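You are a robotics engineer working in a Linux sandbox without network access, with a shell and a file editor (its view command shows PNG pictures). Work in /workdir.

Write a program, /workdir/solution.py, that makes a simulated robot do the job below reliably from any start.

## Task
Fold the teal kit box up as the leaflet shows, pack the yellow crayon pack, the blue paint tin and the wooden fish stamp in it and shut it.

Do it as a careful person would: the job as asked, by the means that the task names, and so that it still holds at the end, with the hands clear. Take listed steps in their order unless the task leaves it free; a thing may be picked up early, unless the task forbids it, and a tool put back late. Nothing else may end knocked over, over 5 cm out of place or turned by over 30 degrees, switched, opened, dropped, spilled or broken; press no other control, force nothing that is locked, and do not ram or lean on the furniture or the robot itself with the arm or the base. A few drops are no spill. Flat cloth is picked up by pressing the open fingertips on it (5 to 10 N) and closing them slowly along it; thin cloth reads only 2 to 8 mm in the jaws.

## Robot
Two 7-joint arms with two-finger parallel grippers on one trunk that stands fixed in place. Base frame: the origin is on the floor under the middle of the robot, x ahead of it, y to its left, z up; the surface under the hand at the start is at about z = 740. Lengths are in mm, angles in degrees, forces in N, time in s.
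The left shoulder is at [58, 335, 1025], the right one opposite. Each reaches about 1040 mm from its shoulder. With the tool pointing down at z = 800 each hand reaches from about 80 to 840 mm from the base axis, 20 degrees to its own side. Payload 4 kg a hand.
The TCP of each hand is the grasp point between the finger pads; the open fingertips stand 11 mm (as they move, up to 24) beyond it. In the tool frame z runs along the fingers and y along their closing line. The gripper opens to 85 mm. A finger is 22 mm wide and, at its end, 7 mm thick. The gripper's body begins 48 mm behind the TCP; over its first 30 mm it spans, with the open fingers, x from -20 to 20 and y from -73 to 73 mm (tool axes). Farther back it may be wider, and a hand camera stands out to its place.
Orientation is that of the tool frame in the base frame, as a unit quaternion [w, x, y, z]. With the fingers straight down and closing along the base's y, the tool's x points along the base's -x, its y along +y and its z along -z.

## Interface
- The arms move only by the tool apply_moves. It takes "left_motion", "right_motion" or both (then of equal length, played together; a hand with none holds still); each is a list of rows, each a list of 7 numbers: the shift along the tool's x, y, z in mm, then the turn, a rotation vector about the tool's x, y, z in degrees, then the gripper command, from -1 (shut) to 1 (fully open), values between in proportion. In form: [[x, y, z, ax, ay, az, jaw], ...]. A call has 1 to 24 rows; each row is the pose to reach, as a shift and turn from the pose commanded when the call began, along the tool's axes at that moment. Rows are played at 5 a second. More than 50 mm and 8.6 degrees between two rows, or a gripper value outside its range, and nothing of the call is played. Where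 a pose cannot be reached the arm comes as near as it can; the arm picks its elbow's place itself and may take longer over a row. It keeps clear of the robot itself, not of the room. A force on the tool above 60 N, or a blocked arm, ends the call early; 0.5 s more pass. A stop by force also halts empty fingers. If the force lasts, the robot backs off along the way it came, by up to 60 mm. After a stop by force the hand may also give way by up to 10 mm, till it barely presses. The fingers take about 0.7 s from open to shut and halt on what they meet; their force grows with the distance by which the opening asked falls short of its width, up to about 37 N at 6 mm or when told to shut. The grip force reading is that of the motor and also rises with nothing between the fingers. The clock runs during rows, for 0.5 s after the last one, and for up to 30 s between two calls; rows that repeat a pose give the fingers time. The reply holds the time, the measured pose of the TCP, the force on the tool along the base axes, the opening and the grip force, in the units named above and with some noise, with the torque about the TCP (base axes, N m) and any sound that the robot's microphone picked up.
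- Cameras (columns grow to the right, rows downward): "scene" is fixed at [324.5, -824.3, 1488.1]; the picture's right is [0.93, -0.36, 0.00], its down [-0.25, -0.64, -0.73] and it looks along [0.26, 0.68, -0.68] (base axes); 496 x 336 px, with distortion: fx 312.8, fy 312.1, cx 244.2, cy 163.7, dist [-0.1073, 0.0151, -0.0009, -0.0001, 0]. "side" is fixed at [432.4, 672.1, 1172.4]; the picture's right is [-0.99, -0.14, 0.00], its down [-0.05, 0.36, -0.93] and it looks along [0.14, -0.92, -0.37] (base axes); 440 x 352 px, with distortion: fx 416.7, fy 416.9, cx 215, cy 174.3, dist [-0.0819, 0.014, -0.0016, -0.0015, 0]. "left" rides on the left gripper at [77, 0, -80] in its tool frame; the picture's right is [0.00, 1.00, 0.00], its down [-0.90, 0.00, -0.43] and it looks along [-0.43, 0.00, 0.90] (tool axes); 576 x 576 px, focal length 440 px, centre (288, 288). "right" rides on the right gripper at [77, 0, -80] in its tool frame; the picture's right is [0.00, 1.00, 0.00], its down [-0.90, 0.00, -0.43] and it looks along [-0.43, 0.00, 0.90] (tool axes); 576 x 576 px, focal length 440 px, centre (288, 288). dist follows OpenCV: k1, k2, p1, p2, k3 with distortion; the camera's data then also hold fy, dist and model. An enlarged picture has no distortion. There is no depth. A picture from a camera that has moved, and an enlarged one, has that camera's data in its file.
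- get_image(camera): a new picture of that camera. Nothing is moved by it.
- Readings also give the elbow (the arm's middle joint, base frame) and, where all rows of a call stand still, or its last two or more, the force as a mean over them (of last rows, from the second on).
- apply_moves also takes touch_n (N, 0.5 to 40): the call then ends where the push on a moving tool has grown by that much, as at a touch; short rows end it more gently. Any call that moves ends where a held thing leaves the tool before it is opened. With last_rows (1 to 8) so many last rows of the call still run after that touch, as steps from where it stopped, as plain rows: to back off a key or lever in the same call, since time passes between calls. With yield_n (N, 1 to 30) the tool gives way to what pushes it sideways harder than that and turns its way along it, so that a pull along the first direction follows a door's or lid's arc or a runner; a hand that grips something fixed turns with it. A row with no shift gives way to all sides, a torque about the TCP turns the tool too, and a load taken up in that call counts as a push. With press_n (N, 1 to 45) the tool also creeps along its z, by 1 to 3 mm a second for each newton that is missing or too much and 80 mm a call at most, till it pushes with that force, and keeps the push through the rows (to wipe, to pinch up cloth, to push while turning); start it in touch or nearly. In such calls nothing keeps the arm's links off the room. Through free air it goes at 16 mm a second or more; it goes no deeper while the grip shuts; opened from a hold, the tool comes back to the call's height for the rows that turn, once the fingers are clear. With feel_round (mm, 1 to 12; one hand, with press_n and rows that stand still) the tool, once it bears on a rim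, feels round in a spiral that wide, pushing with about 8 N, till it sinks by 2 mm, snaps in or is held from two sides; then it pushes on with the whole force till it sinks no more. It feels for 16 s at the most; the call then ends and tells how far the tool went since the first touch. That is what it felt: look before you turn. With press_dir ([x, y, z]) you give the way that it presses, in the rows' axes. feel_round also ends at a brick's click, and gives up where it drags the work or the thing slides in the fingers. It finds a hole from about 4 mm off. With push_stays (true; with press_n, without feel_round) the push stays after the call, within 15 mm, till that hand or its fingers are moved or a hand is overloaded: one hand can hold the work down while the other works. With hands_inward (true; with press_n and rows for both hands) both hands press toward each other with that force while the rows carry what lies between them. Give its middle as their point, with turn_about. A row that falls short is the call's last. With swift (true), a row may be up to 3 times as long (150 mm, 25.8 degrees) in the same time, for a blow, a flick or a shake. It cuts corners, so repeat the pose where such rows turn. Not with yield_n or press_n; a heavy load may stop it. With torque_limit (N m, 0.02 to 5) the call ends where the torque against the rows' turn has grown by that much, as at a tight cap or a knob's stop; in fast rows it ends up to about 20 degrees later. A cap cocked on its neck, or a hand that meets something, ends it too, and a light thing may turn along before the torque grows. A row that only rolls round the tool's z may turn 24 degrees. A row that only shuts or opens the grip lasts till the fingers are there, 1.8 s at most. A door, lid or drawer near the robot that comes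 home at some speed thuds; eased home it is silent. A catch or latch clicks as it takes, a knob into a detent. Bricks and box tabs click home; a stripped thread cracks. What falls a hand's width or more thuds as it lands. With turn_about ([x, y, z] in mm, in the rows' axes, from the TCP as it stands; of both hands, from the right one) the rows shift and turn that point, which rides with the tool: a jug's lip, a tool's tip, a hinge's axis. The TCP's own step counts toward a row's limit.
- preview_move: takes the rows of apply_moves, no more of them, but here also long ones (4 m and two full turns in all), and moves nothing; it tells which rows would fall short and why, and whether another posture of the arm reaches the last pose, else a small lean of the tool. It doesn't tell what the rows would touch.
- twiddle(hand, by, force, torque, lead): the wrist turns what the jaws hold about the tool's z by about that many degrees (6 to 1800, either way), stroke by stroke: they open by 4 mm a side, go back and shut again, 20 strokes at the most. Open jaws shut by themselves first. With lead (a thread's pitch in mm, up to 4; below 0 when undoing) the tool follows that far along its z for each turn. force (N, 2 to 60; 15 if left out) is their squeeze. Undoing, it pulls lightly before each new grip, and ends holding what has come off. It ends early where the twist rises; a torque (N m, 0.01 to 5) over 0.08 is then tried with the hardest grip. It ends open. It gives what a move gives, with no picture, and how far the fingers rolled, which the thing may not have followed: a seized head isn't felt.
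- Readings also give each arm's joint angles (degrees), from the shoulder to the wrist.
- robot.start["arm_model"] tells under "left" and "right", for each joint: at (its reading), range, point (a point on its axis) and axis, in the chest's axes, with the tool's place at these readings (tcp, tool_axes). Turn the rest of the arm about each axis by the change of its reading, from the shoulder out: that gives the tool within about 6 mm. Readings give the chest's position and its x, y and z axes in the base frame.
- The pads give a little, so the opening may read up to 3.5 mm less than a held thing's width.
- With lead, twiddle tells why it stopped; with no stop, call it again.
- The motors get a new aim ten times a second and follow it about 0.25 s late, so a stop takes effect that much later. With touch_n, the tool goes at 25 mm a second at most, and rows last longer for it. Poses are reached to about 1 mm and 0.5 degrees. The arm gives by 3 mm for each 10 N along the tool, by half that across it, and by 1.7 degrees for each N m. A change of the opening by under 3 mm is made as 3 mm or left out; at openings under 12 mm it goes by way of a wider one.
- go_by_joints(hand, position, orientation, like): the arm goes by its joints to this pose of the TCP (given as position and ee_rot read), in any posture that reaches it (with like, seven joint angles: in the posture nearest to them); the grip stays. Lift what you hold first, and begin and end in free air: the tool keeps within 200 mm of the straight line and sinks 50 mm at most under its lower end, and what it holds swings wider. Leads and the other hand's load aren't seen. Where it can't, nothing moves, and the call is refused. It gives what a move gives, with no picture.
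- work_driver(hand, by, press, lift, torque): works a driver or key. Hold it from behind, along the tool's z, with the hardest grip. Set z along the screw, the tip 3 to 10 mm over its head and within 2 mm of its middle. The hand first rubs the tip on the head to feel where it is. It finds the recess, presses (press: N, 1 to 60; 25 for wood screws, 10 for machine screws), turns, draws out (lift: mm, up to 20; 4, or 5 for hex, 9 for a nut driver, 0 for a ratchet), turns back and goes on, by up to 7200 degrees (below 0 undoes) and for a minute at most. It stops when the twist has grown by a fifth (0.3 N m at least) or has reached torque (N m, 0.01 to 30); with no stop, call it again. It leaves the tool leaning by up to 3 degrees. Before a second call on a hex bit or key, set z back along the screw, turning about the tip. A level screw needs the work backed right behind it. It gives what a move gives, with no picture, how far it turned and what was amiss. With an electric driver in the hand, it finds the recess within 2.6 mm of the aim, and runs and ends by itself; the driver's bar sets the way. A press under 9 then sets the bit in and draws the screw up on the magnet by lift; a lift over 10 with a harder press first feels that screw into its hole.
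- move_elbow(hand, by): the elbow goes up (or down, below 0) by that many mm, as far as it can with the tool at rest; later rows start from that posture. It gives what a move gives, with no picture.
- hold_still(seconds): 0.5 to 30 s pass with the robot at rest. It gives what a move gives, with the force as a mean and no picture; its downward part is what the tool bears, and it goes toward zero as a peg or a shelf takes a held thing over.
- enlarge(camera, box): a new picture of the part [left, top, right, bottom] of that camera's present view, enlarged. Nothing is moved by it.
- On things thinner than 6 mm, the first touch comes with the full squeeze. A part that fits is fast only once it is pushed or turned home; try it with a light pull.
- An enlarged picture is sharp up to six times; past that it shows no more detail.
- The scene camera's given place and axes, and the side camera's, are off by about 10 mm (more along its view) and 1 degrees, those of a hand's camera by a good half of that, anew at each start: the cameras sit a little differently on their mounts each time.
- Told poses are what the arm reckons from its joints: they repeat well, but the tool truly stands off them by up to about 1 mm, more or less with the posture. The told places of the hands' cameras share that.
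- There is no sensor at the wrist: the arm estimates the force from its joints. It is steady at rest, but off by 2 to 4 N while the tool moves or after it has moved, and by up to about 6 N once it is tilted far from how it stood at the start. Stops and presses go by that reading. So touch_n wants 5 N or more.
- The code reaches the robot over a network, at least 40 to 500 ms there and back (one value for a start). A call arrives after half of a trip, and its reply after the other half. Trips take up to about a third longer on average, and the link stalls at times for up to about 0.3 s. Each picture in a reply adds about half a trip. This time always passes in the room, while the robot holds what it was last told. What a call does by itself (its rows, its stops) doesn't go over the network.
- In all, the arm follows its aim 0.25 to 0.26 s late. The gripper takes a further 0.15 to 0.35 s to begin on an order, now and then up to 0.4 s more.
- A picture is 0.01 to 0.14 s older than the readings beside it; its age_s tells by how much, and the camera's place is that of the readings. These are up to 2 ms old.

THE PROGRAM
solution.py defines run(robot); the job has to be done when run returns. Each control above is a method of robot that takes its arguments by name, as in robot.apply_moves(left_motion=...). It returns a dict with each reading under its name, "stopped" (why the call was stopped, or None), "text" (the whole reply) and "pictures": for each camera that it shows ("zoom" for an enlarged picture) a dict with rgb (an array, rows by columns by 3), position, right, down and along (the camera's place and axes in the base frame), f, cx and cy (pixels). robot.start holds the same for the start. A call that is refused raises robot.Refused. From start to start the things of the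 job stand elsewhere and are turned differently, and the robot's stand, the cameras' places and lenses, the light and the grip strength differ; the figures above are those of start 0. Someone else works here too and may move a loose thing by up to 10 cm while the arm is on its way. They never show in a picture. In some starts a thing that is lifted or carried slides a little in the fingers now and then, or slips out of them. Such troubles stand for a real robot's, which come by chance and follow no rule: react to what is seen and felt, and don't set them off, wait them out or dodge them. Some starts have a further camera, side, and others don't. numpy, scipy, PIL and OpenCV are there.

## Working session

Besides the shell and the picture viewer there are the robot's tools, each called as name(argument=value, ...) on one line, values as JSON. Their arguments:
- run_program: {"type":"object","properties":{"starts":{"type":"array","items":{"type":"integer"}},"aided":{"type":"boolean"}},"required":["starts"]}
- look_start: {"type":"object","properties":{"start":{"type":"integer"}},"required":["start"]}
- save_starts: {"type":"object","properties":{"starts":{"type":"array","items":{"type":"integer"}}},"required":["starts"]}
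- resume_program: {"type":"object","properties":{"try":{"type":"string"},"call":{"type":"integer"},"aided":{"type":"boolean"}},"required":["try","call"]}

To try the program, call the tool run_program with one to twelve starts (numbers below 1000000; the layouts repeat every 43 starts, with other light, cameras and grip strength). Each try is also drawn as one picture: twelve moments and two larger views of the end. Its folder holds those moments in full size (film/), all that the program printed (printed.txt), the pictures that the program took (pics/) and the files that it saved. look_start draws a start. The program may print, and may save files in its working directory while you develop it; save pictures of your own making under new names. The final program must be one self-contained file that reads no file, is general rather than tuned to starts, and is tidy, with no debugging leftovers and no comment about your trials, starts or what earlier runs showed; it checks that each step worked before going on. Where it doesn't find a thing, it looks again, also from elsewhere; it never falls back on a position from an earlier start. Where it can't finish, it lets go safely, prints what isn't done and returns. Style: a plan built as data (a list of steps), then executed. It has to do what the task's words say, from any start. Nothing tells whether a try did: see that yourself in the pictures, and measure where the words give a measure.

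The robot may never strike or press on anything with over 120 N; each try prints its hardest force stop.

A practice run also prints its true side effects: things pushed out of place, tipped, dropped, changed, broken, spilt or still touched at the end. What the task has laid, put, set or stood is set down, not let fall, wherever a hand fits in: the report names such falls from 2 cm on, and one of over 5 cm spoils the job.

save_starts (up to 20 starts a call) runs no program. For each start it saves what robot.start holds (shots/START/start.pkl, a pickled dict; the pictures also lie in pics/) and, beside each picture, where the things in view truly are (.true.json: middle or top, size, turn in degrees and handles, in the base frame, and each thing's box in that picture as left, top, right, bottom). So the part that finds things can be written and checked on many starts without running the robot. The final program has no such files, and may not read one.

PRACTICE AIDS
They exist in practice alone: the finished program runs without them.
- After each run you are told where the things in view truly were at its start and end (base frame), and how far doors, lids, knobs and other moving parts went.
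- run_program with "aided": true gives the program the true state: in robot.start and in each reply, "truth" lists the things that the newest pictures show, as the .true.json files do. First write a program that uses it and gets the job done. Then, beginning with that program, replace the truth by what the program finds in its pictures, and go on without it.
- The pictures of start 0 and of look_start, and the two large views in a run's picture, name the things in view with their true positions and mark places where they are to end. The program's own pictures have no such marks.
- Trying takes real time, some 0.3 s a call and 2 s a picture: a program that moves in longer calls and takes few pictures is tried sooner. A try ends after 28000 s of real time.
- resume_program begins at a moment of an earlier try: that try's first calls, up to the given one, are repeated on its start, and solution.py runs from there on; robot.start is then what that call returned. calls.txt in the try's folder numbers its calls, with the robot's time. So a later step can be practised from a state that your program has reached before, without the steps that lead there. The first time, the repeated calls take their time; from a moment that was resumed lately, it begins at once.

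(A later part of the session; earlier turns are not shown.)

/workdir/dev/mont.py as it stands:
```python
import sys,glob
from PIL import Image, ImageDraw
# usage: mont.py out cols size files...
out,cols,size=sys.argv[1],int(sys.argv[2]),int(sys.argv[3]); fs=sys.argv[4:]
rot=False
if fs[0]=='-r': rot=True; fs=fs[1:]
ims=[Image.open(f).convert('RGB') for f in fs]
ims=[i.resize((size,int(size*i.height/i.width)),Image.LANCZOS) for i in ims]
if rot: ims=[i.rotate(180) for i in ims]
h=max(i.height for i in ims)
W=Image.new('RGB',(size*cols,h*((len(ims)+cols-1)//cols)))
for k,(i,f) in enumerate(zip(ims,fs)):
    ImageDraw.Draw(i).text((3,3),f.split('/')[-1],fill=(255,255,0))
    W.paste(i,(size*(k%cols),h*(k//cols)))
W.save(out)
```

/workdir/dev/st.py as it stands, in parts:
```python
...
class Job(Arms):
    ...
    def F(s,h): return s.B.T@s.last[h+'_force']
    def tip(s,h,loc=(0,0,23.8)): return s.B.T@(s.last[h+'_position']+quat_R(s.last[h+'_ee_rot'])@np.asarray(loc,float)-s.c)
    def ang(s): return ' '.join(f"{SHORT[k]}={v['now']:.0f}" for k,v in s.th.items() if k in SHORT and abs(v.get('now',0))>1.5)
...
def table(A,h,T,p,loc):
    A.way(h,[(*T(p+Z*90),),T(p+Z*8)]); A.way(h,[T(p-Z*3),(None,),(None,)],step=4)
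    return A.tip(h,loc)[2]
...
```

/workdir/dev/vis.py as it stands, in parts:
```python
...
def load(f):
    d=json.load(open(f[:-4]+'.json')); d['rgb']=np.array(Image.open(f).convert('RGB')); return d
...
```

View /workdir/dev/m.png

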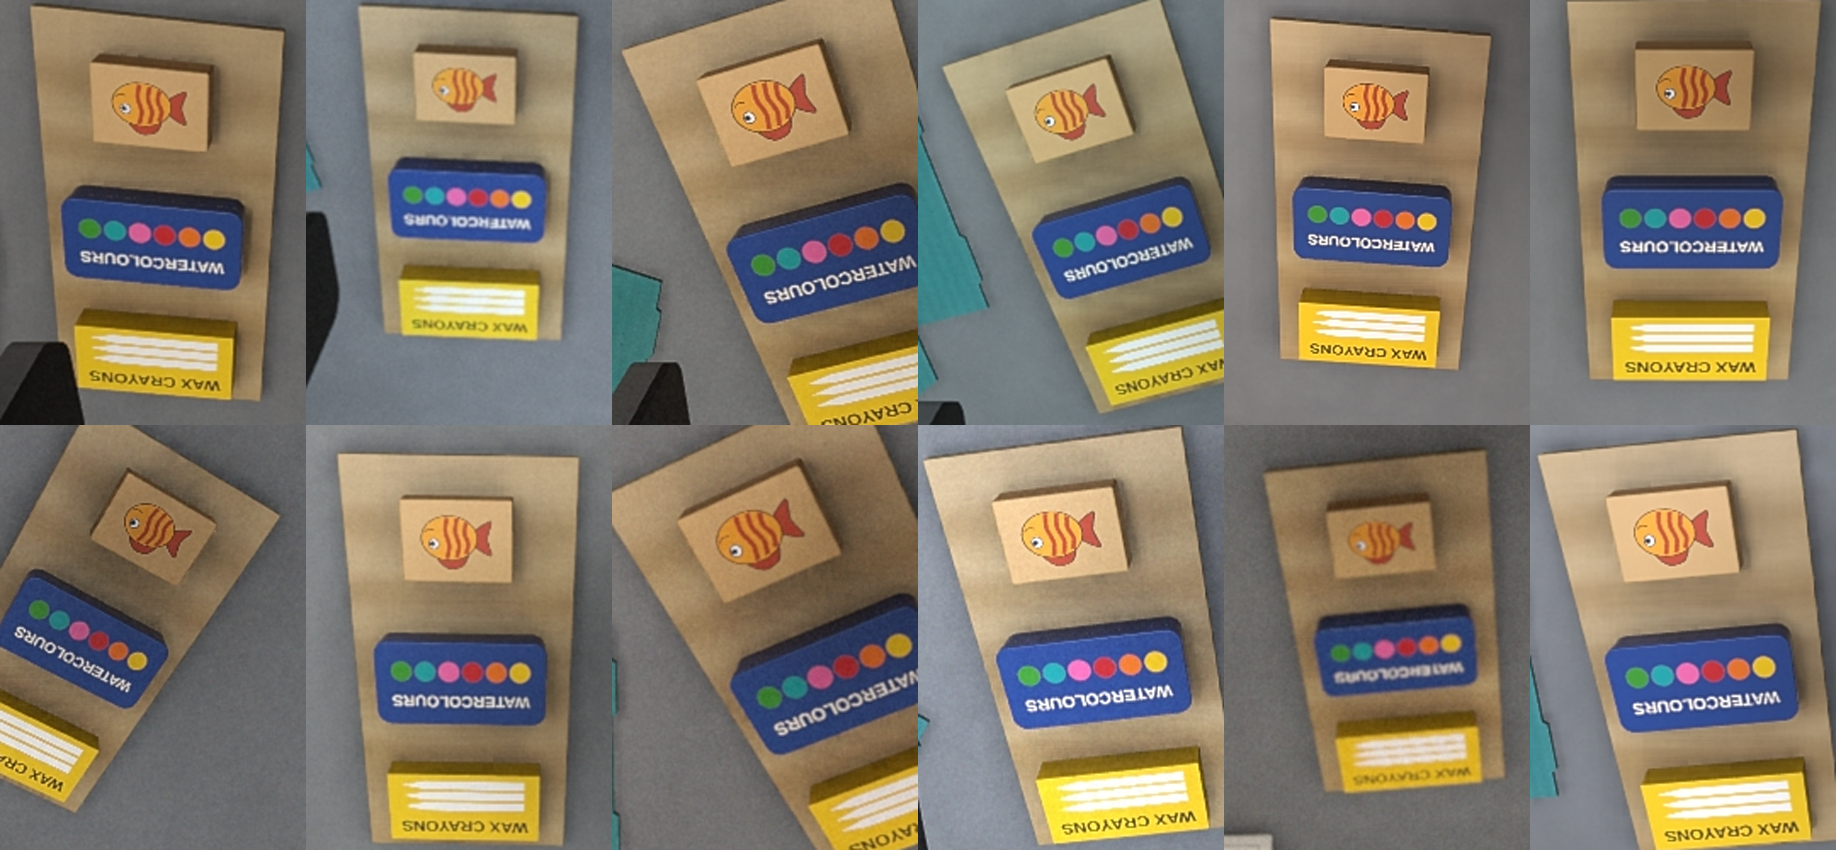

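```bash
mkdir -p /workdir/dev/src; cd /workdir; cat > dev/src/a_model.py <<'EOF'
"""Fold the teal kit box, pack the crayons, the paint tin and the fish stamp in it, and shut it.

Lengths are in mm, angles in degrees, forces in N. The box frame has its origin on the table under the
middle of the base panel; Y points to the front wall and X across the box, away from the robot.
The job is the list PLAN at the end: each step has an action and a check, and is tried again if it fails.
"""
import math
from collections import namedtuple

import cv2
import numpy as np
from scipy.ndimage import map_coordinates
from scipy.optimize import least_squares, minimize
from scipy.spatial.transform import Rotation

X, Y, Z = np.eye(3)
LEFT, RIGHT = "left", "right"
TABLE = 740.0


class Trouble(Exception):
    """Something did not go as the step expects."""


# ---------------------------------------------------------------- geometry

def vec(x, y, z=0.0):
    return np.array([x, y, z], float)


def sin(angle):
    return math.sin(math.radians(angle))


def cos(angle):
    return math.cos(math.radians(angle))


def turn(axis, angle):
    return Rotation.from_rotvec(np.asarray(axis, float) * angle, degrees=True).as_matrix()


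def wrap(angle, low, period):
    return (angle - low) % period + low


class Frame(namedtuple("Frame", "x y yaw")):
    """Where a thing lies on the table."""

    @property
    def axes(self):
        return turn(Z, self.yaw)

    def to_base(self, points):
        return np.asarray(points, float) @ self.axes.T + (self.x, self.y, TABLE)

    def from_base(self, points):
        return (np.asarray(points, float) - (self.x, self.y, TABLE)) @ self.axes


# ---------------------------------------------------------------- the card blank

CARD = 3.0
WALL = 53.0
LID = 183.0
Panel = namedtuple("Panel", "parent hinge out outline")


def panel(parent, hinge, out, outline):
    """A panel of the flat blank: a point of its crease, the way it reaches from there, its corners."""
    return Panel(parent, vec(*hinge, CARD / 2), out, np.array([vec(x, y, CARD / 2) for x, y in outline]))


def mirrored(half):
    return half + [(-x, y) for x, y in reversed(half)]


def blank():
    panels = {
        "base": panel(None, (0, 0), X, mirrored([(91.5, -96.5), (91.5, 96.5)])),
        "front wall": panel("base", (0, 96.5), Y, mirrored([(93.5, 96.5), (93.5, 149.5)])),
        "wall top": panel("front wall", (0, 149.5), Y, mirrored([(89, 149.5), (89, 156.5)])),
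        "inner wall": panel("wall top", (0, 156.5), Y, mirrored(
            [(89, 156.5), (86.5, 208.3), (68, 208.3), (66, 211), (36, 211), (34, 208.3)])),
        "back wall": panel("base", (0, -96.5), -Y, mirrored([(93.5, -96.5), (93.5, -149.5)])),
        "lid": panel("back wall", (0, -149.5), -Y, mirrored([(87, -149.5), (87, -332.5)])),
        "flap": panel("lid", (0, -332.5), -Y, mirrored([(82, -332.5), (70.5, -377.5)])),
    }
    side = [(91.5, -93.2), (145, -93.2), (145, 93.2), (91.5, 93.2)]
    ear = [(94, 93.2), (143.2, 93.2), (143.2, 134), (133, 152.5), (94, 152.5)]
    wing = [(87, -156), (98, -158), (110, -166), (120, -177), (128, -191), (132.5, -205), (132.5, -308), (87, -325)]
    for where, sx in (("far", 1), ("near", -1)):
        panels[f"{where} side"] = panel("base", (91.5 * sx, 0), X * sx, [(x * sx, y) for x, y in side])
        panels[f"{where} wing"] = panel("lid", (87 * sx, -245), X * sx, [(x * sx, y) for x, y in wing])
        for end, sy in (("front", 1), ("back", -1)):
            panels[f"{where} {end} ear"] = panel(
                f"{where} side", (118 * sx, 93.2 * sy), Y * sy, [(x * sx, y * sy) for x, y in ear])
    return panels


PANELS = blank()


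def folded(angles):
    """The turn and shift that take each flat panel to its place when the creases stand at these angles."""
    places = {"base": (np.eye(3), np.zeros(3))}
    for name, p in PANELS.items():
        if p.parent:
            axes, shift = places[p.parent]
            bend = turn(np.cross(p.out, Z), angles.get(name, 0.0))
            places[name] = axes @ bend, axes @ (p.hinge - bend @ p.hinge) + shift
    return places


def border(outline, spacing=7.0):
    """Points along an outline, each with a neighbour 1 mm further along it."""
    points, ahead = [], []
    for a, b in zip(outline, np.roll(outline, -1, axis=0)):
        length = np.linalg.norm(b - a)
        count = int(length / spacing)
        for k in range(count):
            points.append(a + (b - a) * (k + 0.5) / count)
            ahead.append(points[-1] + (b - a) / length)
    return np.array(points), np.array(ahead)


BORDERS = {name: border(p.outline) for name, p in PANELS.items()}


EOF
cat > dev/src/b_vision.py <<'EOF'
# ---------------------------------------------------------------- pictures

MOUNT_DOUBT = np.array([5.0, 5.0, 5.0, 0.6, 0.6, 0.6])


def white_balanced(rgb):
    rgb = cv2.GaussianBlur(np.asarray(rgb, np.float32), (0, 0), 0.7)
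    level = rgb.mean(axis=2)
    grey = (np.ptp(rgb, axis=2) < 0.25 * level) & (level > 50) & (level < 215)
    if grey.sum() < 500:
        return rgb
    return rgb / np.median(rgb[grey] / level[grey, None], axis=0).astype(np.float32)


class View:
    """A picture with its camera. The mount is the camera's shift and turn from where it is told to be."""

    def __init__(self, picture, camera, mount=np.zeros(6)):
        self.picture, self.camera, self.mount = picture, camera, mount
        self.rgb = white_balanced(picture["rgb"])
        red, green, blue = np.moveaxis(self.rgb, 2, 0)
        self.tealness = green - red
        self.teal = (self.tealness > 0.2 * (green + red + 20)) & (green > 0.75 * blue)
        self.dark = (self.rgb.max(axis=2) < 45) & ~self.teal
        self.vote = np.where(self.teal, 1.0, np.where(self.dark, 0.0, -1.0))

    def pose(self):
        axes = np.column_stack([self.picture[k] for k in ("right", "down", "along")])
        return self.picture["position"] + axes @ self.mount[:3], axes @ turn(self.mount[3:], 1.0)

    def project(self, points):
        lens = self.picture
        place, axes = self.pose()
        local = (points - place) @ axes
        x, y = np.moveaxis(local[..., :2] / np.maximum(local[..., 2:], 1.0), -1, 0)
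        if lens.get("dist") is not None:
            k1, k2, p1, p2, k3 = lens["dist"]
            r = np.minimum(x * x + y * y, 2.0)
            gain = 1 + k1 * r + k2 * r ** 2 + k3 * r ** 3
            x, y = (x * gain + 2 * p1 * x * y + p2 * (r + 2 * x * x),
                    y * gain + 2 * p2 * x * y + p1 * (r + 2 * y * y))
        return np.stack([lens["cx"] + lens["f"] * x, lens["cy"] + (lens.get("fy") or lens["f"]) * y], axis=-1)

    @staticmethod
    def read(image, pixels, outside=0.0):
        where = [pixels[..., 1], pixels[..., 0]]
        if image.ndim == 3:
            return np.stack([map_coordinates(c, where, order=1, cval=outside) for c in np.moveaxis(image, 2, 0)], -1)
        return map_coordinates(image.astype(np.float32), where, order=1, cval=outside)

    def from_above(self, image, xs, ys, height):
        """The image as it falls on a level plane; rows follow xs and columns ys."""
        grid = np.stack(np.broadcast_arrays(xs[:, None], ys[None, :], TABLE + height), axis=-1)
        return self.read(image, self.project(grid))

    def onto_card(self, frame, places, name, points):
        """Points of a flat panel, taken to that face of the folded panel which the camera sees."""
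        axes, shift = places[name]
        middle = axes @ PANELS[name].hinge + shift
        face = np.sign((frame.from_base(self.pose()[0]) - middle) @ axes[:, 2]) * CARD / 2
        return frame.to_base((points + Z * face) @ axes.T + shift)

    def silhouette(self, frame, angles):
        places = folded(angles)
        mask = np.zeros(self.teal.shape, np.uint8)
        for name, p in PANELS.items():
            corners = self.project(self.onto_card(frame, places, name, p.outline))
            cv2.fillPoly(mask, [np.clip(corners * 8, -4e4, 4e4).astype(np.int32)], 1, shift=3)
        return cv2.morphologyEx(mask, cv2.MORPH_CLOSE, np.ones((5, 5), np.uint8))

    def agreement(self, frame, angles):
        return float((self.vote * self.silhouette(frame, angles)).sum())

    def edges(self, frame, angles, reach):
        """Where the card's rim shows within reach pixels of where it is expected.

        Returns (panel, flat points, normals, pixels found) for each panel, and how many points were sought.
        """
        places, mask = folded(angles), self.silhouette(frame, angles)
        steps = np.arange(-reach - 1.5, reach + 1.6, 0.5)
        found, sought = [], 0
        for name, (points, ahead) in BORDERS.items():
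            at = self.project(self.onto_card(frame, places, name, points))
            along = self.project(self.onto_card(frame, places, name, ahead)) - at
            normal = along[:, ::-1] * (1, -1) / (np.linalg.norm(along, axis=1, keepdims=True) + 1e-9)
            side = self.read(mask, at - 4 * normal, np.nan) - self.read(mask, at + 4 * normal, np.nan)
            rim = np.abs(np.nan_to_num(side)) > 0.9
            points, at, normal = points[rim], at[rim], normal[rim] * np.sign(side[rim, None])
            profile = self.read(self.tealness, at[:, None] + steps[:, None] * normal[:, None], np.nan)
            fall = np.nan_to_num(profile[:, :-6] - profile[:, 6:])
            weight = np.maximum(fall - 0.6 * fall.max(axis=1, keepdims=True, initial=0), 0)
            weight *= np.abs(np.arange(fall.shape[1]) - fall.argmax(axis=1)[:, None]) <= 5
            at = at + normal * (weight @ steps[3:-3] / (weight.sum(axis=1) + 1e-9))[:, None]
            inside, beyond = self.read(self.vote, at - 3.5 * normal), self.read(self.vote, at + 4.5 * normal)
            good = (inside > 0.5) & (beyond < -0.5) & (weight.sum(axis=1) > 0)
            sought += int((inside != 0).sum())
            if good.any():
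                found.append((name, points[good], normal[good], at[good]))
        return found, sought


# ---------------------------------------------------------------- finding the box

def search_box(views, angles, guess, shift, yaw_range):
    """The place within shift of the guess where the card's silhouette best covers the teal in the views."""
    cell = 5.0
    span = np.arange(-450, 451, cell)
    wide = np.arange(-450 - shift, 451 + shift, cell)
    seen = [v.from_above(v.vote, guess.x + wide, guess.y + wide, CARD) for v in views]
    best = (-np.inf, guess)
    for yaw in guess.yaw + np.arange(-yaw_range, yaw_range + 1, 3.0):
        frame, places, score = guess._replace(yaw=yaw), folded(angles), 0.0
        for view, votes in zip(views, seen):
            eye = view.pose()[0]
            shape = np.zeros((len(span),) * 2, np.uint8)
            for name, p in PANELS.items():
                corners = view.onto_card(frame, places, name, p.outline)
                drop = (eye[2] - TABLE - CARD) / np.maximum(eye[2] - corners[:, 2:], 30.0)
                cells = ((eye + (corners - eye) * drop)[:, :2] - (guess.x, guess.y) - span[0]) / cell
                cv2.fillPoly(shape, [np.round(cells[:, ::-1]).astype(np.int32)], 1)
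            pattern = 2.0 * shape - cv2.dilate(shape, np.ones((9, 9), np.uint8))
            pattern = pattern.astype(np.float32)
            evidence = np.where(votes > 0, votes, 0.3 * votes).astype(np.float32)
            score = score + cv2.matchTemplate(evidence, pattern, cv2.TM_CCORR)
        i, j = np.unravel_index(score.argmax(), score.shape)
        if score[i, j] > best[0]:
            best = score[i, j], Frame(guess.x - shift + i * cell, guess.y - shift + j * cell, yaw)
    return best[1]


def fit_box(views, frame, angles, creases=(), calibrate=False, reaches=(14, 8, 4, 3)):
    """Fit the box's place, the given creases and, if asked, the cameras' mounts to the rim of the card.

    Returns the place, the angles and the share of the expected rim that the views confirm.
    """
    cameras = sorted({v.camera for v in views}) if calibrate else []
    mounts = {v.camera: v.mount for v in views}
    start = np.concatenate([frame, [angles.get(c, 0.0) for c in creases], *[mounts[c] for c in cameras]])
    prior = np.concatenate([start[:3 + len(creases)], np.zeros(6 * len(cameras))])
    doubt = np.concatenate([[30, 30, 10], np.full(len(creases), 10.0), np.tile(MOUNT_DOUBT, len(cameras))])

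    def unpack(values):
        for view in views:
            if view.camera in cameras:
                view.mount = values[3 + len(creases):].reshape(-1, 6)[cameras.index(view.camera)]
        return Frame(*values[:3]), {**angles, **dict(zip(creases, values[3:]))}

    def misses(values, matches):
        place, bends = unpack(values)
        places = folded(bends)
        return np.concatenate([np.zeros(0)] + [
            ((view.project(view.onto_card(place, places, name, points)) - pixels) * normals).sum(axis=1)
            for view, (found, _) in zip(views, matches) for name, points, normals, pixels in found])

    values = start
    for reach in reaches:
        matches = [v.edges(*unpack(values), reach) for v in views]
        values = least_squares(lambda q: np.concatenate([misses(q, matches), (q - prior) / doubt]), values,
                               loss="cauchy", f_scale=reach / 4, max_nfev=8).x
    confirmed = (np.abs(misses(values, matches)) < 2).sum()
    return (*unpack(values), confirmed / max(60, sum(sought for _, sought in matches)))


def likeliest(view, frame, angles, choices):
    """Of several states of some creases, the one whose silhouette fits best; the earlier wins a near tie."""
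    scores = np.array([view.agreement(frame, {**angles, **choice}) for choice in choices])
    return choices[int(np.argmax(scores > scores.max() - 40))]


EOF
cat > dev/t1.py <<'EOF'
import sys,pickle,json,glob,time
exec(open('dev/src/a_model.py').read()+open('dev/src/b_vision.py').read())
np.set_printoptions(suppress=True,precision=1)
for s in range(43):
    st=pickle.load(open(f'shots/{s}/start.pkl','rb')); th={}
    for f in glob.glob(f'shots/{s}/pics/*.true.json'):
        for e in json.load(open(f))['things']: th[e['name']]=e
    b=th['teal kit box']; t=np.array([*b['centre'][:2],b['yaw']%360-180])
    t0=time.time(); vs={k:View(p,k) for k,p in st['pictures'].items()}
    f=search_box([vs[k] for k in('scene','left','right')],{},Frame(550,-100,0),350,60); t1=time.time()
    g,_,q=fit_box([vs['right']],f,{})
    print(s,np.array(f)-t,np.array(g)-t,round(q,2),round(t1-t0,1),round(time.time()-t1,1),end=' | ' if s%2==0 else '\n')
EOF
python3 dev/t1.py
```

```text
0 [ 4. 10.  0.] [ 6.2  2.6 -0.5] 0.69 0.6 0.2 | 1 [-9.  3.  1.] [ 0.4 -1.7  1.1] 0.41 0.6 0.2
2 [-1. -1.  1.] [-0.4 -4.   0.3] 0.47 0.6 0.2 | 3 [ 0. -9.  2.] [-0.2 -3.8 -0.2] 0.38 0.6 0.1
4 [-4.  8.  0.] [-1.9 -1.4  0.6] 0.45 0.6 0.2 | 5 [-11.   2.  -1.] [-5.6 -6.9 -0.2] 0.74 0.7 0.2
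6 [-2.  2.  0.] [-2.1  4.3  0.5] 0.87 0.6 0.1 | 7 [10. 12.  0.] [-3.5 -1.1 -0.2] 0.91 0.6 0.2
8 [ 1. -4.  2.] [ 2.7 -2.8  0.7] 0.5 0.6 0.2 | 9 [ 7. -2.  1.] [ 5.4 -1.2  0. ] 0.8 0.6 0.1
10 [-1. -2.  0.] [-6.6 -0.7  0.3] 0.51 0.6 0.2 | 11 [-4. 17. -1.] [-1.  -3.7 -0.9] 0.89 0.7 0.2
12 [-6.  8.  0.] [-0.1  2.8  0.5] 0.69 0.6 0.2 | 13 [-9.  5. -1.] [-4.2  6.2 -0.1] 0.75 0.6 0.2
14 [-3. 10.  0.] [-6.2 -0.3  0.4] 0.43 0.7 0.1 | 15 [ 7. -3.  0.] [3.3 0.2 0.2] 0.93 0.6 0.1
16 [-8.  2.  0.] [-0.3 16.9  0.7] 0.86 0.7 0.2 | 17 [-5. 15.  0.] [ 1.8 -1.7 -0.5] 0.54 0.7 0.2
18 [ 4. 15.  2.] [-2.3 -1.8  0.9] 0.84 0.6 0.2 | 19 [18. -8.  0.] [ 5.3  4.  -1. ] 0.89 0.6 0.2
20 [-4. -4.  0.] [ 7.1 -4.1  0.2] 0.72 0.6 0.2 | 21 [ 3. -4. -1.] [ -0.4 -10.1  -0.2] 0.87 0.6 0.1
22 [-2. -1. -1.] [-0.7 -0.7 -0.1] 0.94 0.6 0.1 | 23 [-2.  5.  1.] [-1.   2.5  0.6] 0.81 0.6 0.2
24 [-3. -4.  0.] [-6.6 -6.3  0. ] 0.83 0.6 0.1 | 25 [16. 55.  3.] [ 0.9 50.4  0.3] 0.44 0.6 0.1
26 [10. -9.  2.] [-2.4 -7.2 -0.2] 0.47 0.6 0.2 | 27 [-11.   8.  -5.] [ 3.1 -5.9  0.2] 0.71 0.6 0.2
28 [4. 0. 1.] [7.8 7.6 0.1] 0.82 0.6 0.2 | 29 [-1. -6. -1.] [-2.2 -8.3  0.9] 0.94 0.6 0.2
30 [5. 2. 0.] [ 4.2  1.1 -1. ] 0.54 0.6 0.2 | 31 [12.  2.  0.] [ 8.5 -0.2 -0.5] 0.92 0.6 0.1
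32 [16.  2.  2.] [ 9.8 -0.2 -0.3] 0.49 0.6 0.2 | 33 [-6. -1. -2.] [ 2.4 -6.7 -0.2] 0.47 0.6 0.1
34 [-10.  11.   1.] [-7.7 10.5  0.2] 0.44 0.6 0.2 | 35 [18. 11.  2.] [ 5.3 -6.8  0.7] 0.41 0.6 0.2
36 [ 7. -4. -1.] [3.7 5.  0.4] 0.48 0.6 0.2 | 37 [-5.  2.  0.] [-4.7  8.1  0.6] 0.83 0.6 0.2
38 [ 3.  1. -1.] [6.1 4.5 0.6] 0.51 0.6 0.2 | 39 [ 5. -1. -1.] [ 6.6 -4.4 -0.3] 0.82 0.6 0.1
40 [-9. -1. -2.] [-2.9  3.2 -0.1] 0.84 0.6 0.2 | 41 [-1. -7. -1.] [-3.9 -8.5 -0.3] 0.42 0.6 0.2
42 [ 9. -6. -1.] [-0.2  1.4 -0.1] 0.86 0.6 0.2 | 
```

```bash
cd /workdir; cat > dev/src/c_goods.py <<'EOF'
# ---------------------------------------------------------------- finding the goods

def is_yellow(red, green, blue):
    return (green > 2.1 * blue + 10) & (red < 1.4 * green) & (red > 0.9 * green)


def is_blue(red, green, blue):
    return (blue > 1.5 * red + 10) & (blue > 1.35 * green)


def is_fish(red, green, blue):
    return (red > 1.42 * green) & (red > 2.4 * blue) & (red > 110)


def is_foreign(red, green, blue):
    """Neither the grey table nor the teal card."""
    return (red > 1.3 * blue + 8) | is_blue(red, green, blue)


# size; its colour, with the window in which that is sought and the share that it must fill there;
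# the side that is gripped across (0: its length, 1: its width); its place in the box
Good = namedtuple("Good", "size colour window share across slot")
GOODS = {
    "crayon pack": Good((95, 48, 18), is_yellow, 56, 0.35, 1, Frame(-29, 25, 0)),
    "paint tin": Good((100, 52, 19), is_blue, 60, 0.35, 1, Frame(0, -50, 0)),
    "fish stamp": Good((60, 44, 20), is_fish, 22, 0.6, 0, Frame(52, 24, 90)),
}


def outline_score(view, size, top, poses):
    """How well a block with its top at this height shows at each pose (x, y, yaw): clear rims, an even margin."""
    c, s = np.cos(np.radians(poses[:, 2]))[:, None, None], np.sin(np.radians(poses[:, 2]))[:, None, None]
    out = np.array([(1, 0), (0, 1), (-1, 0), (0, -1)])[:, None, :]
    half = np.array(size[:2]) / 2
    rim = (out + np.linspace(-0.75, 0.75, 7)[None, :, None] * out[..., ::-1]) * half

    def colours(offset):
        u, v = np.moveaxis(rim + offset * out, -1, 0)
        x, y = poses[:, 0, None, None] + c * u - s * v, poses[:, 1, None, None] + s * u + c * v
        return view.read(view.rgb, view.project(np.stack([x, y, np.full_like(x, TABLE + top)], axis=-1)))

    inner, outer = colours(-1.6), colours(1.6)
    contrast = np.log(4 + np.linalg.norm(inner - outer, axis=-1)).mean(axis=(1, 2))
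    margin = inner.reshape(len(poses), -1, 3)
    uneven = np.linalg.norm(margin - np.median(margin, axis=1, keepdims=True), axis=-1)
    return contrast - np.log(6 + uneven).mean(axis=1)


def spot_good(view, good, top, near, radius):
    """The place within radius of near (x, y) where the thing's colour is densest, or None."""
    cell = 2.0
    span = np.arange(-radius - 40, radius + 41, cell)
    rgb = np.moveaxis(view.from_above(view.rgb, near[0] + span, near[1] + span, top), 2, 0)
    mask = good.colour(*rgb).astype(np.float32)
    density = cv2.blur(mask, (round(good.window / cell),) * 2) * (np.hypot(span[:, None], span) <= radius)
    if density.max() < good.share:
        return None
    i, j = np.unravel_index(density.argmax(), density.shape)
    mask *= np.hypot(span[:, None] - span[i], span - span[j]) < 1.2 * good.window
    return np.array(near[:2]) + (mask.sum(axis=1) @ span, mask.sum(axis=0) @ span) / mask.sum()


def find_good(view, good, top, near, radius):
    """Where the thing lies, with the yaw of its long side, or None."""
    spot = spot_good(view, good, top, near, radius)
    if spot is None:
        return None
    shifts = np.arange(-12, 12.1, 2.0)
    grid = np.stack(np.meshgrid(spot[0] + shifts, spot[1] + shifts, np.arange(0, 180, 4.0)), axis=-1).reshape(-1, 3)
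    fits = [minimize(lambda q: -outline_score(view, good.size, top, q[None])[0], start, method="Nelder-Mead",
                     options={"initial_simplex": start + np.vstack([np.zeros(3), 1.5 * np.eye(3)]),
                              "xatol": 0.2, "fatol": 0.01})
            for start in grid[np.argsort(-outline_score(view, good.size, top, grid))[:4]]]
    best = min(fits, key=lambda fit: fit.fun)
    find_good.score = -best.fun
    return Frame(*best.x) if -best.fun > 0.5 else None


EOF
cat > dev/t2.py <<'EOF'
import sys,pickle,json,glob,time
exec(''.join(open(f'dev/src/{n}.py').read() for n in('a_model','b_vision','c_goods')))
np.set_printoptions(suppress=True,precision=1)
N={'crayon pack':'yellow crayon pack','paint tin':'blue paint tin','fish stamp':'wooden fish stamp'}
for s in range(43):
    st=pickle.load(open(f'shots/{s}/start.pkl','rb')); th={}
    for f in glob.glob(f'shots/{s}/pics/*.true.json'):
        for e in json.load(open(f))['things']: th[e['name']]=e
    v=View(st['pictures']['left'],'left'); out=[]; t0=time.time()
    for k,g in GOODS.items():
        t=th.get(N[k]); find_good.score=0
        f=find_good(v,g,8+g.size[2],(600,200),280)
        out.append(f'{np.array([f.x-t["centre"][0],f.y-t["centre"][1],wrap(f.yaw-t["yaw"],-90,180)]).round()} {find_good.score:.1f}' if f and t else f'None({find_good.score:.1f})')
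    print(s,*out,f'{time.time()-t0:.1f}s')
EOF
python3 dev/t2.py
```

```text
0 [-1.  1.  0.] 2.3 [-1.  1.  0.] 2.1 [-1. -0. -0.] 2.4 0.4s
1 [-22.   6.  -0.] 0.9 None(0.4) [-13.   4.   0.] 1.4 0.4s
2 [-12.   3.  -1.] 1.4 [-10.   6.  -0.] 0.9 [-8.  4. -1.] 1.8 0.4s
3 [-5. -4. -1.] 2.0 [-6. -6.  0.] 1.9 [-7. -6.  0.] 2.5 0.3s
4 [-0.  8. -0.] 1.6 [ 2. 10.  0.] 1.3 [3. 9. 0.] 1.7 0.3s
5 [-4. -2. -0.] 2.3 [-5. -2.  0.] 2.4 None(0.0) 0.2s
6 [-8.  3.  0.] 1.0 None(0.5) [-12.   9.  89.] 1.0 0.4s
7 [10. 13. -0.] 1.1 [ 9.  3. -0.] 2.0 [ 8.  3. -1.] 2.3 0.3s
8 [ 0. -2.  0.] 2.0 [ 1. -2.  0.] 1.6 [ 0. -3.  0.] 1.5 0.3s
9 [ 5. -3. -0.] 0.9 [ 1. -3.  0.] 1.2 [-3. -2. -0.] 2.2 0.3s
10 [0. 1. 0.] 2.0 [ 2.  1. -0.] 1.4 [ 3. -1. -1.] 1.7 0.3s
11 [-2. -2.  0.] 1.7 [-3. -2.  0.] 1.4 [-5. -2. -0.] 1.8 0.3s
12 [-2.  2. -2.] 0.9 [-5.  1. -0.] 1.0 [-8.  2.  0.] 2.0 0.3s
13 [-2. -3.  1.] 1.5 [-0.  1. -0.] 1.1 [ 2. -1. -0.] 1.9 0.3s
14 [-3. -1. -1.] 2.3 [-2. -1. -1.] 2.0 [-3. -2. -1.] 2.0 0.4s
15 [6. 5. 0.] 1.9 [ 4.  4. -0.] 2.2 [5. 3. 0.] 2.3 0.3s
16 [ 2. -1.  1.] 1.4 [ 3.  1. -1.] 1.1 [ 4. -0.  0.] 1.7 0.4s
17 [-3.  9. -1.] 1.3 [-1. 11. -1.] 0.9 [ 1. 10. -1.] 1.8 0.3s
18 [ 1.  2. -1.] 2.1 [ 0.  3. -0.] 2.0 [-1.  2. -1.] 2.2 0.4s
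19 [ 0.  4. -1.] 1.3 [-0.  5.  0.] 1.3 None(0.0) 0.2s
20 [-13.   5.  -0.] 2.3 [-12.   5.  -0.] 1.7 [-10.   4.   0.] 1.9 0.3s
21 None(0.2) [-1. -1.  1.] 2.3 [-0. -2. -0.] 2.6 0.3s
22 [ 1. -8. -1.] 2.2 [ 0. -6. -1.] 1.8 [-0. -5. -1.] 2.2 0.4s
23 [5. 3. 0.] 1.9 [6. 4. 0.] 1.3 [ 7.  2. -0.] 2.1 0.4s
24 [-13.   0.  -0.] 1.6 [-12.   2.   0.] 1.3 [-9.  1. -0.] 2.3 0.4s
25 [-7.  4. -0.] 2.2 [-7.  3. -0.] 1.9 [-5.  4.  0.] 1.8 0.4s
26 [ 3. -3. -1.] 2.5 [ 3. -2. -1.] 2.0 [ 3. -1. -1.] 2.2 0.3s
27 [-3. -1.  0.] 2.0 [-3. -2.  0.] 1.5 [-1. -2.  0.] 1.8 0.3s
28 [-6. -8. -0.] 1.9 [-7. -7. -1.] 1.9 [-9. -6. -1.] 1.8 0.3s
29 [7. 2. 0.] 2.0 [6. 1. 1.] 1.8 [ 4.  1. -0.] 1.8 0.3s
30 [ 2. -9.  0.] 2.4 [ 0. -9. -0.] 2.2 [-0. -9.  0.] 2.5 0.3s
31 [ 3. -0. -1.] 2.1 [ 3.  1. -0.] 1.7 [2. 0. 0.] 2.1 0.3s
32 [1. 5. 0.] 1.2 [4. 9. 0.] 0.6 None(0.0) 0.2s
33 [ 4. -2.  0.] 2.0 [ 4. -1. -0.] 1.4 [ 4. -2. -0.] 2.1 0.3s
34 [-0. -8.  0.] 1.6 [ 1. -7.  0.] 1.5 None(0.0) 0.2s
35 [-6. -2.  0.] 1.9 [-5. -1.  0.] 1.3 [-3. -2.  0.] 2.2 0.3s
36 [ -4. -12.   0.] 2.1 [ -4. -12.  -0.] 2.1 [ -3. -11.   0.] 1.9 0.3s
37 [ 5.  1. -1.] 1.8 [ 3.  2. -1.] 2.0 [ 4.  2. -0.] 2.0 0.3s
38 [-2.  5. -0.] 2.0 [-0.  7. -0.] 1.6 [ 1.  5. -0.] 1.9 0.4s
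39 [-0. -3. -1.] 1.8 [-1. -3. -1.] 1.3 [-0. -2. -1.] 1.6 0.3s
40 [ 1. -5.  0.] 1.8 [-1. -7.  0.] 1.7 [-3. -6.  1.] 2.3 0.3s
41 [ 3. -3.  0.] 1.9 [ 2. -4.  1.] 1.7 [ 1. -5.  0.] 2.3 0.3s
42 [11.  1.  0.] 2.1 [9. 0. 0.] 2.0 [ 7. -0.  1.] 2.0 0.3s
```

```bash
cd /workdir; python3 dev/mont.py dev/m.png 4 400 $(for s in 1 6 7 21 5 19 32 34; do echo shots/$s/pics/000_left.png; done)
```

```text
(no output)
```

View /workdir/dev/m.png

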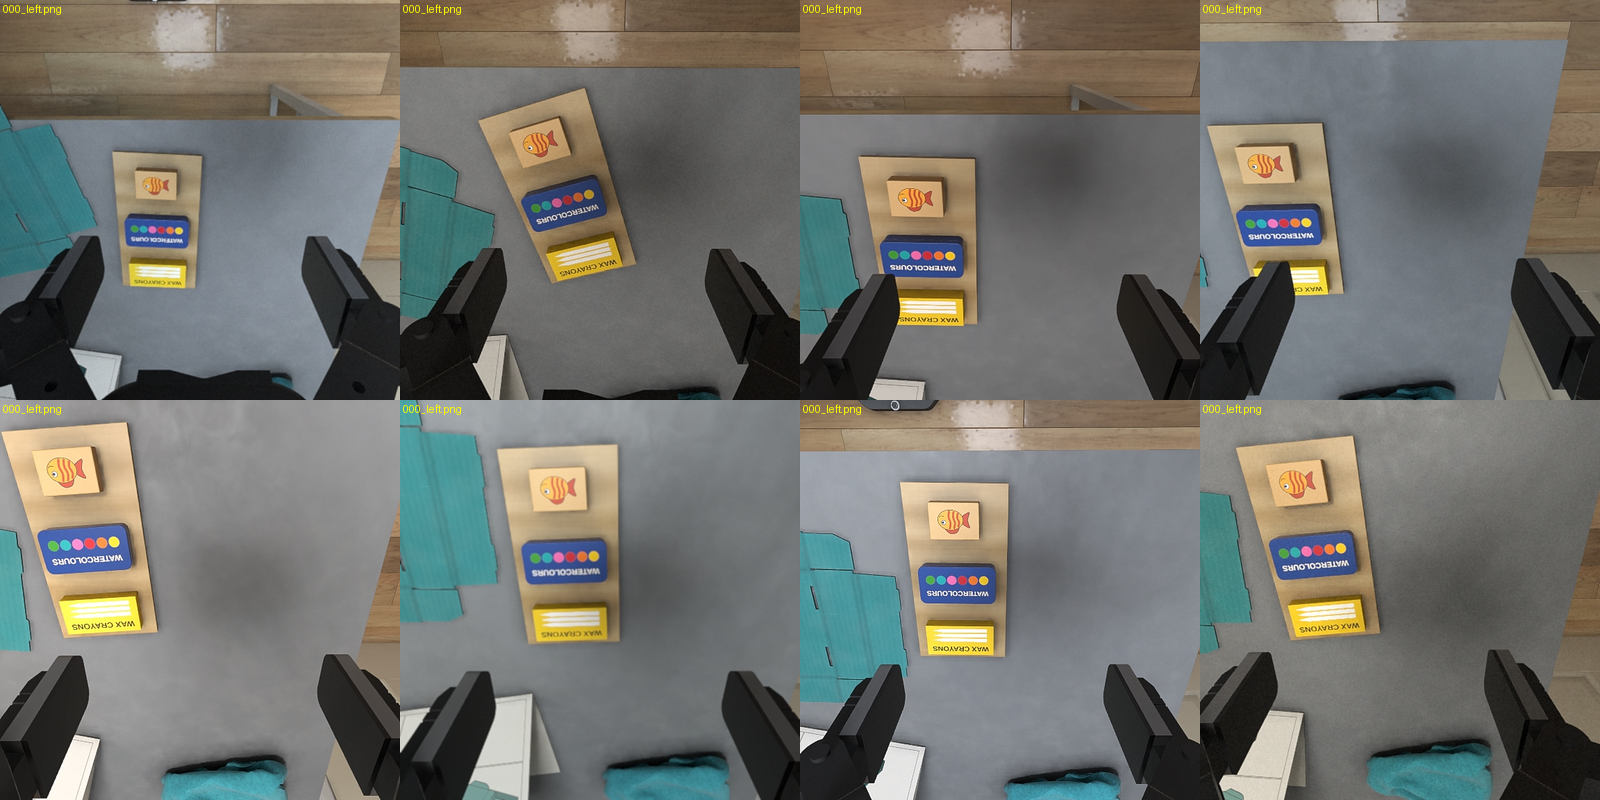

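```bash
cd /workdir; cat > dev/t3.py <<'EOF'
import sys,pickle,json,glob,time
exec(''.join(open(f'dev/src/{n}.py').read() for n in('a_model','b_vision','c_goods')))
np.set_printoptions(suppress=True,precision=2,linewidth=200)
M=[];C=[]
for s in range(43):
    st=pickle.load(open(f'shots/{s}/start.pkl','rb')); th={}
    for f in glob.glob(f'shots/{s}/pics/*.true.json'):
        for e in json.load(open(f))['things']: th[e['name']]=e
    for h in('left','right'):
        q=st[h+'_ee_rot']; R=Rotation.from_quat([*q[1:],q[0]]).as_matrix(); p=st['pictures'][h]
        a=R.T@p['along']; M.append([*(R.T@(p['position']-st[h+'_position'])),np.degrees(np.arctan2(-a[0],a[2])),np.degrees(a[1]),np.degrees((R.T@p['right'])[0]),st[h+'_position'][2]])
    v=View(st['pictures']['left'],'left'); t=th['wooden fish stamp']['centre']; sp=np.arange(-60,61,1.)
    rgb=v.from_above(v.rgb,t[0]+sp,t[1]+sp,28); r,g,b=np.moveaxis(rgb,2,0); red=(r-g)/(r+g+1)
    m=cv2.blur(red.astype(np.float32),(20,20))[35:-35,35:-35]; i,j=np.unravel_index(m.argmax(),m.shape); w=red[i+35-10:i+35+10,j+35-10:j+35+10]
    sat=((r-b)/(r+b+1))[i+35-10:i+35+10,j+35-10:j+35+10]
    C.append([*np.percentile(w,(10,30,50,90)),*np.percentile(red[i+35-28:i+35+28,j+35-35:j+35+35],(20,50)),*np.percentile(sat,(10,50)),np.median(r[i+25:i+45,j+25:j+45])])
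M=np.array(M); print(M.min(0),M.max(0),M[:8],sep='\n'); C=np.array(C); print(C.min(0),np.median(C,0),C.max(0),sep='\n')
EOF
python3 dev/t3.py
```

```text
[ 75.1   -1.15 -80.65  25.37  -0.11  -0.2  994.7 ]
[  78.1     1.25  -75.2    25.61    0.14    0.19 1101.9 ]
[[  76.7    -0.79  -80.3    25.55   -0.03   -0.13 1052.4 ]
 [  76.1     0.    -79.9    25.51    0.03   -0.03 1038.6 ]
 [  75.7    -0.45  -78.1    25.56   -0.03   -0.07 1078.2 ]
 [  76.44    0.65  -79.95   25.54   -0.02   -0.07 1027.8 ]
 [  77.24   -0.65  -80.15   25.58   -0.06   -0.01 1045.2 ]
 [  76.66   -0.3   -80.05   25.61   -0.05    0.01 1027.4 ]
 [  76.44   -0.8   -80.65   25.4     0.01    0.06 1090.4 ]
 [  76.3     0.41  -79.8    25.4    -0.01    0.09 1027.4 ]]
[  0.08   0.11   0.17   0.31   0.07   0.08   0.22   0.4  132.48]
[  0.12   0.2    0.24   0.35   0.09   0.1    0.28   0.5  203.89]
[  0.19   0.23   0.26   0.39   0.1    0.12   0.4    0.6  239.11]
```

```bash
cd /workdir; python3 - <<'EOF'
s=open('dev/src/c_goods.py').read()
s=s.replace('''    return (red > 1.42 * green) & (red > 2.4 * blue) & (red > 110)
''','''    """The red of the fish's stripes and fins, but not the dots on the paint tin."""
    on_tin = cv2.blur(is_blue(red, green, blue).astype(np.float32), (13, 13)) > 0.15
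    return (red > 1.65 * green) & (red > 1.9 * blue) & (red > 90) & ~on_tin
''').replace('is_fish, 22, 0.6,','is_fish, 30, 0.1,')
open('dev/src/c_goods.py','w').write(s)
EOF
python3 dev/t2.py | awk '{print $1, $(NF-5),$(NF-4),$(NF-3),$(NF-2),$(NF-1)}' | paste - - - -
```

```text
0 2.1 [-1. -0. -0.] 2.4	1 None(0.4) [-13. 4. 0.] 1.4	2 0.9 [-8. 4. -1.] 1.8	3 1.9 [-7. -6. 0.] 2.5
4 1.3 [3. 9. 0.] 1.7	5 2.4 [-5. -2. -0.] 2.5	6 None(0.5) [-12. 9. 89.] 1.0	7 [ 8. 3. -1.] 2.3
8 [ 1. -3. 0.] 1.5	9 1.2 [-3. -2. 0.] 2.2	10 [ 3. -1. -1.] 1.7	11 1.4 [-5. -2. -0.] 1.8
12 1.0 [-8. 2. 0.] 2.0	13 [ 2. -0. -0.] 1.8	14 2.0 [-3. -2. -1.] 2.0	15 2.2 [5. 3. 0.] 2.3
16 [ 4. -0. -0.] 1.7	17 [ 1. 10. -1.] 1.8	18 2.0 [-1. 2. -1.] 2.2	19 1.3 [-1. 4. -0.] 2.2
20 1.7 [-10. 4. 0.] 1.9	21 2.3 [-0. -2. -0.] 2.6	22 1.8 [-0. -5. -1.] 2.2	23 1.3 [7. 2. 0.] 2.1
24 1.3 [-9. 1. -0.] 2.3	25 1.9 [-6. 4. -0.] 1.8	26 [ 3. -1. -1.] 2.2	27 1.5 [-1. -2. 0.] 1.8
28 1.9 [-9. -6. -1.] 1.8	29 [ 4. 1. -0.] 1.8	30 2.2 [-0. -9. 0.] 2.6	31 [ 2. 0. -1.] 2.2
32 0.6 [-2. 13. 89.] 1.1	33 [ 4. -2. -0.] 2.1	34 [ 3. -8. 0.] 2.0	35 1.3 [-3. -2. 0.] 2.2
36 [ -3. -11. 1.] 1.9	37 2.0 [4. 2. 0.] 2.0	38 [ 1. 5. -0.] 1.9	39 1.3 [-0. -2. -1.] 1.6
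40 1.7 [-3. -6. 1.] 2.3	41 [ 1. -5. 0.] 2.3	42 [ 7. -0. 1.] 1.9	
```

```bash
cd /workdir; python3 - <<'EOF'
s=open('dev/src/c_goods.py').read()
s=s.replace('''    """How well a block with its top at this height shows at each pose (x, y, yaw): clear rims, an even margin."""''','''    """How well a block's top shows at this height for each (x, y, yaw, % of its size): clear rim, even margin."""''')
s=s.replace("u, v = np.moveaxis(rim + offset * out, -1, 0)","u, v = np.moveaxis(rim * poses[:, 3, None, None, None] / 100 + offset * out, -1, 0)")
s=s.replace('''    shifts = np.arange(-12, 12.1, 2.0)
    grid = np.stack(np.meshgrid(spot[0] + shifts, spot[1] + shifts, np.arange(0, 180, 4.0)), axis=-1).reshape(-1, 3)
''','''    shifts = np.arange(-12, 12.1, 2.0)
    grid = np.meshgrid(spot[0] + shifts, spot[1] + shifts, np.arange(0, 180, 4.0), (95.0, 100.0, 105.0))
    grid = np.stack(grid, axis=-1).reshape(-1, 4)
''').replace("np.vstack([np.zeros(3), 1.5 * np.eye(3)])","np.vstack([np.zeros(4), 1.5 * np.eye(4)])").replace("Frame(*best.x) if -best.fun > 0.5 else None","Frame(*best.x[:3]) if -best.fun > 0.9 and abs(best.x[3] - 100) < 10 else None")
open('dev/src/c_goods.py','w').write(s)
EOF
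python3 dev/t2.py | awk 'NR%3==1||/None|89/'
```

```text
0 [-1.  1.  0.] 2.3 [-1.  1.  0.] 2.1 [-1. -0. -0.] 2.5 0.9s
3 [-5. -5. -0.] 2.1 [-6. -6. -0.] 2.0 [-7. -6. -0.] 2.5 0.9s
6 [-8.  1.  0.] 2.1 [-4.  3.  0.] 1.5 [-1.  5.  1.] 1.9 0.9s
9 [ 5. -4. -1.] 1.7 [ 1. -3.  0.] 1.7 [-3. -3.  0.] 2.3 0.9s
12 [-2.  1. -1.] 1.4 [-5.  2. -0.] 1.3 [-9.  2.  0.] 2.1 0.9s
15 [ 7.  5. -0.] 2.1 [ 4.  4. -0.] 2.2 [5. 3. 0.] 2.3 0.9s
18 [ 1.  2. -1.] 2.2 [ 0.  3. -0.] 2.0 [-1.  2. -1.] 2.2 0.9s
21 None(0.2) [-1. -1.  1.] 2.3 [ 0. -2.  1.] 2.5 0.9s
24 [-13.  -0.  -0.] 2.2 [-12.   1.  -0.] 2.2 [-9.  1. -0.] 2.5 1.0s
27 [-4. -1.  0.] 2.3 [-3. -2.  0.] 2.0 [-2. -2.  0.] 2.1 0.9s
30 [ 2. -9.  0.] 2.5 [ 0. -9.  0.] 2.3 [-0. -9.  1.] 2.6 0.9s
33 [ 4. -2.  0.] 2.0 [ 4. -2. -0.] 1.5 [ 4. -2. -0.] 2.1 0.9s
36 [ -4. -12.  -0.] 2.2 [ -4. -12.   0.] 2.1 [ -3. -11.   1.] 2.0 0.9s
39 [ 0. -3. -1.] 1.8 [-0. -3. -1.] 1.5 [-0. -2. -1.] 1.6 0.9s
42 [11.  0.  0.] 2.3 [9. 1. 0.] 2.0 [ 7. -0.  1.] 2.0 0.9s
```

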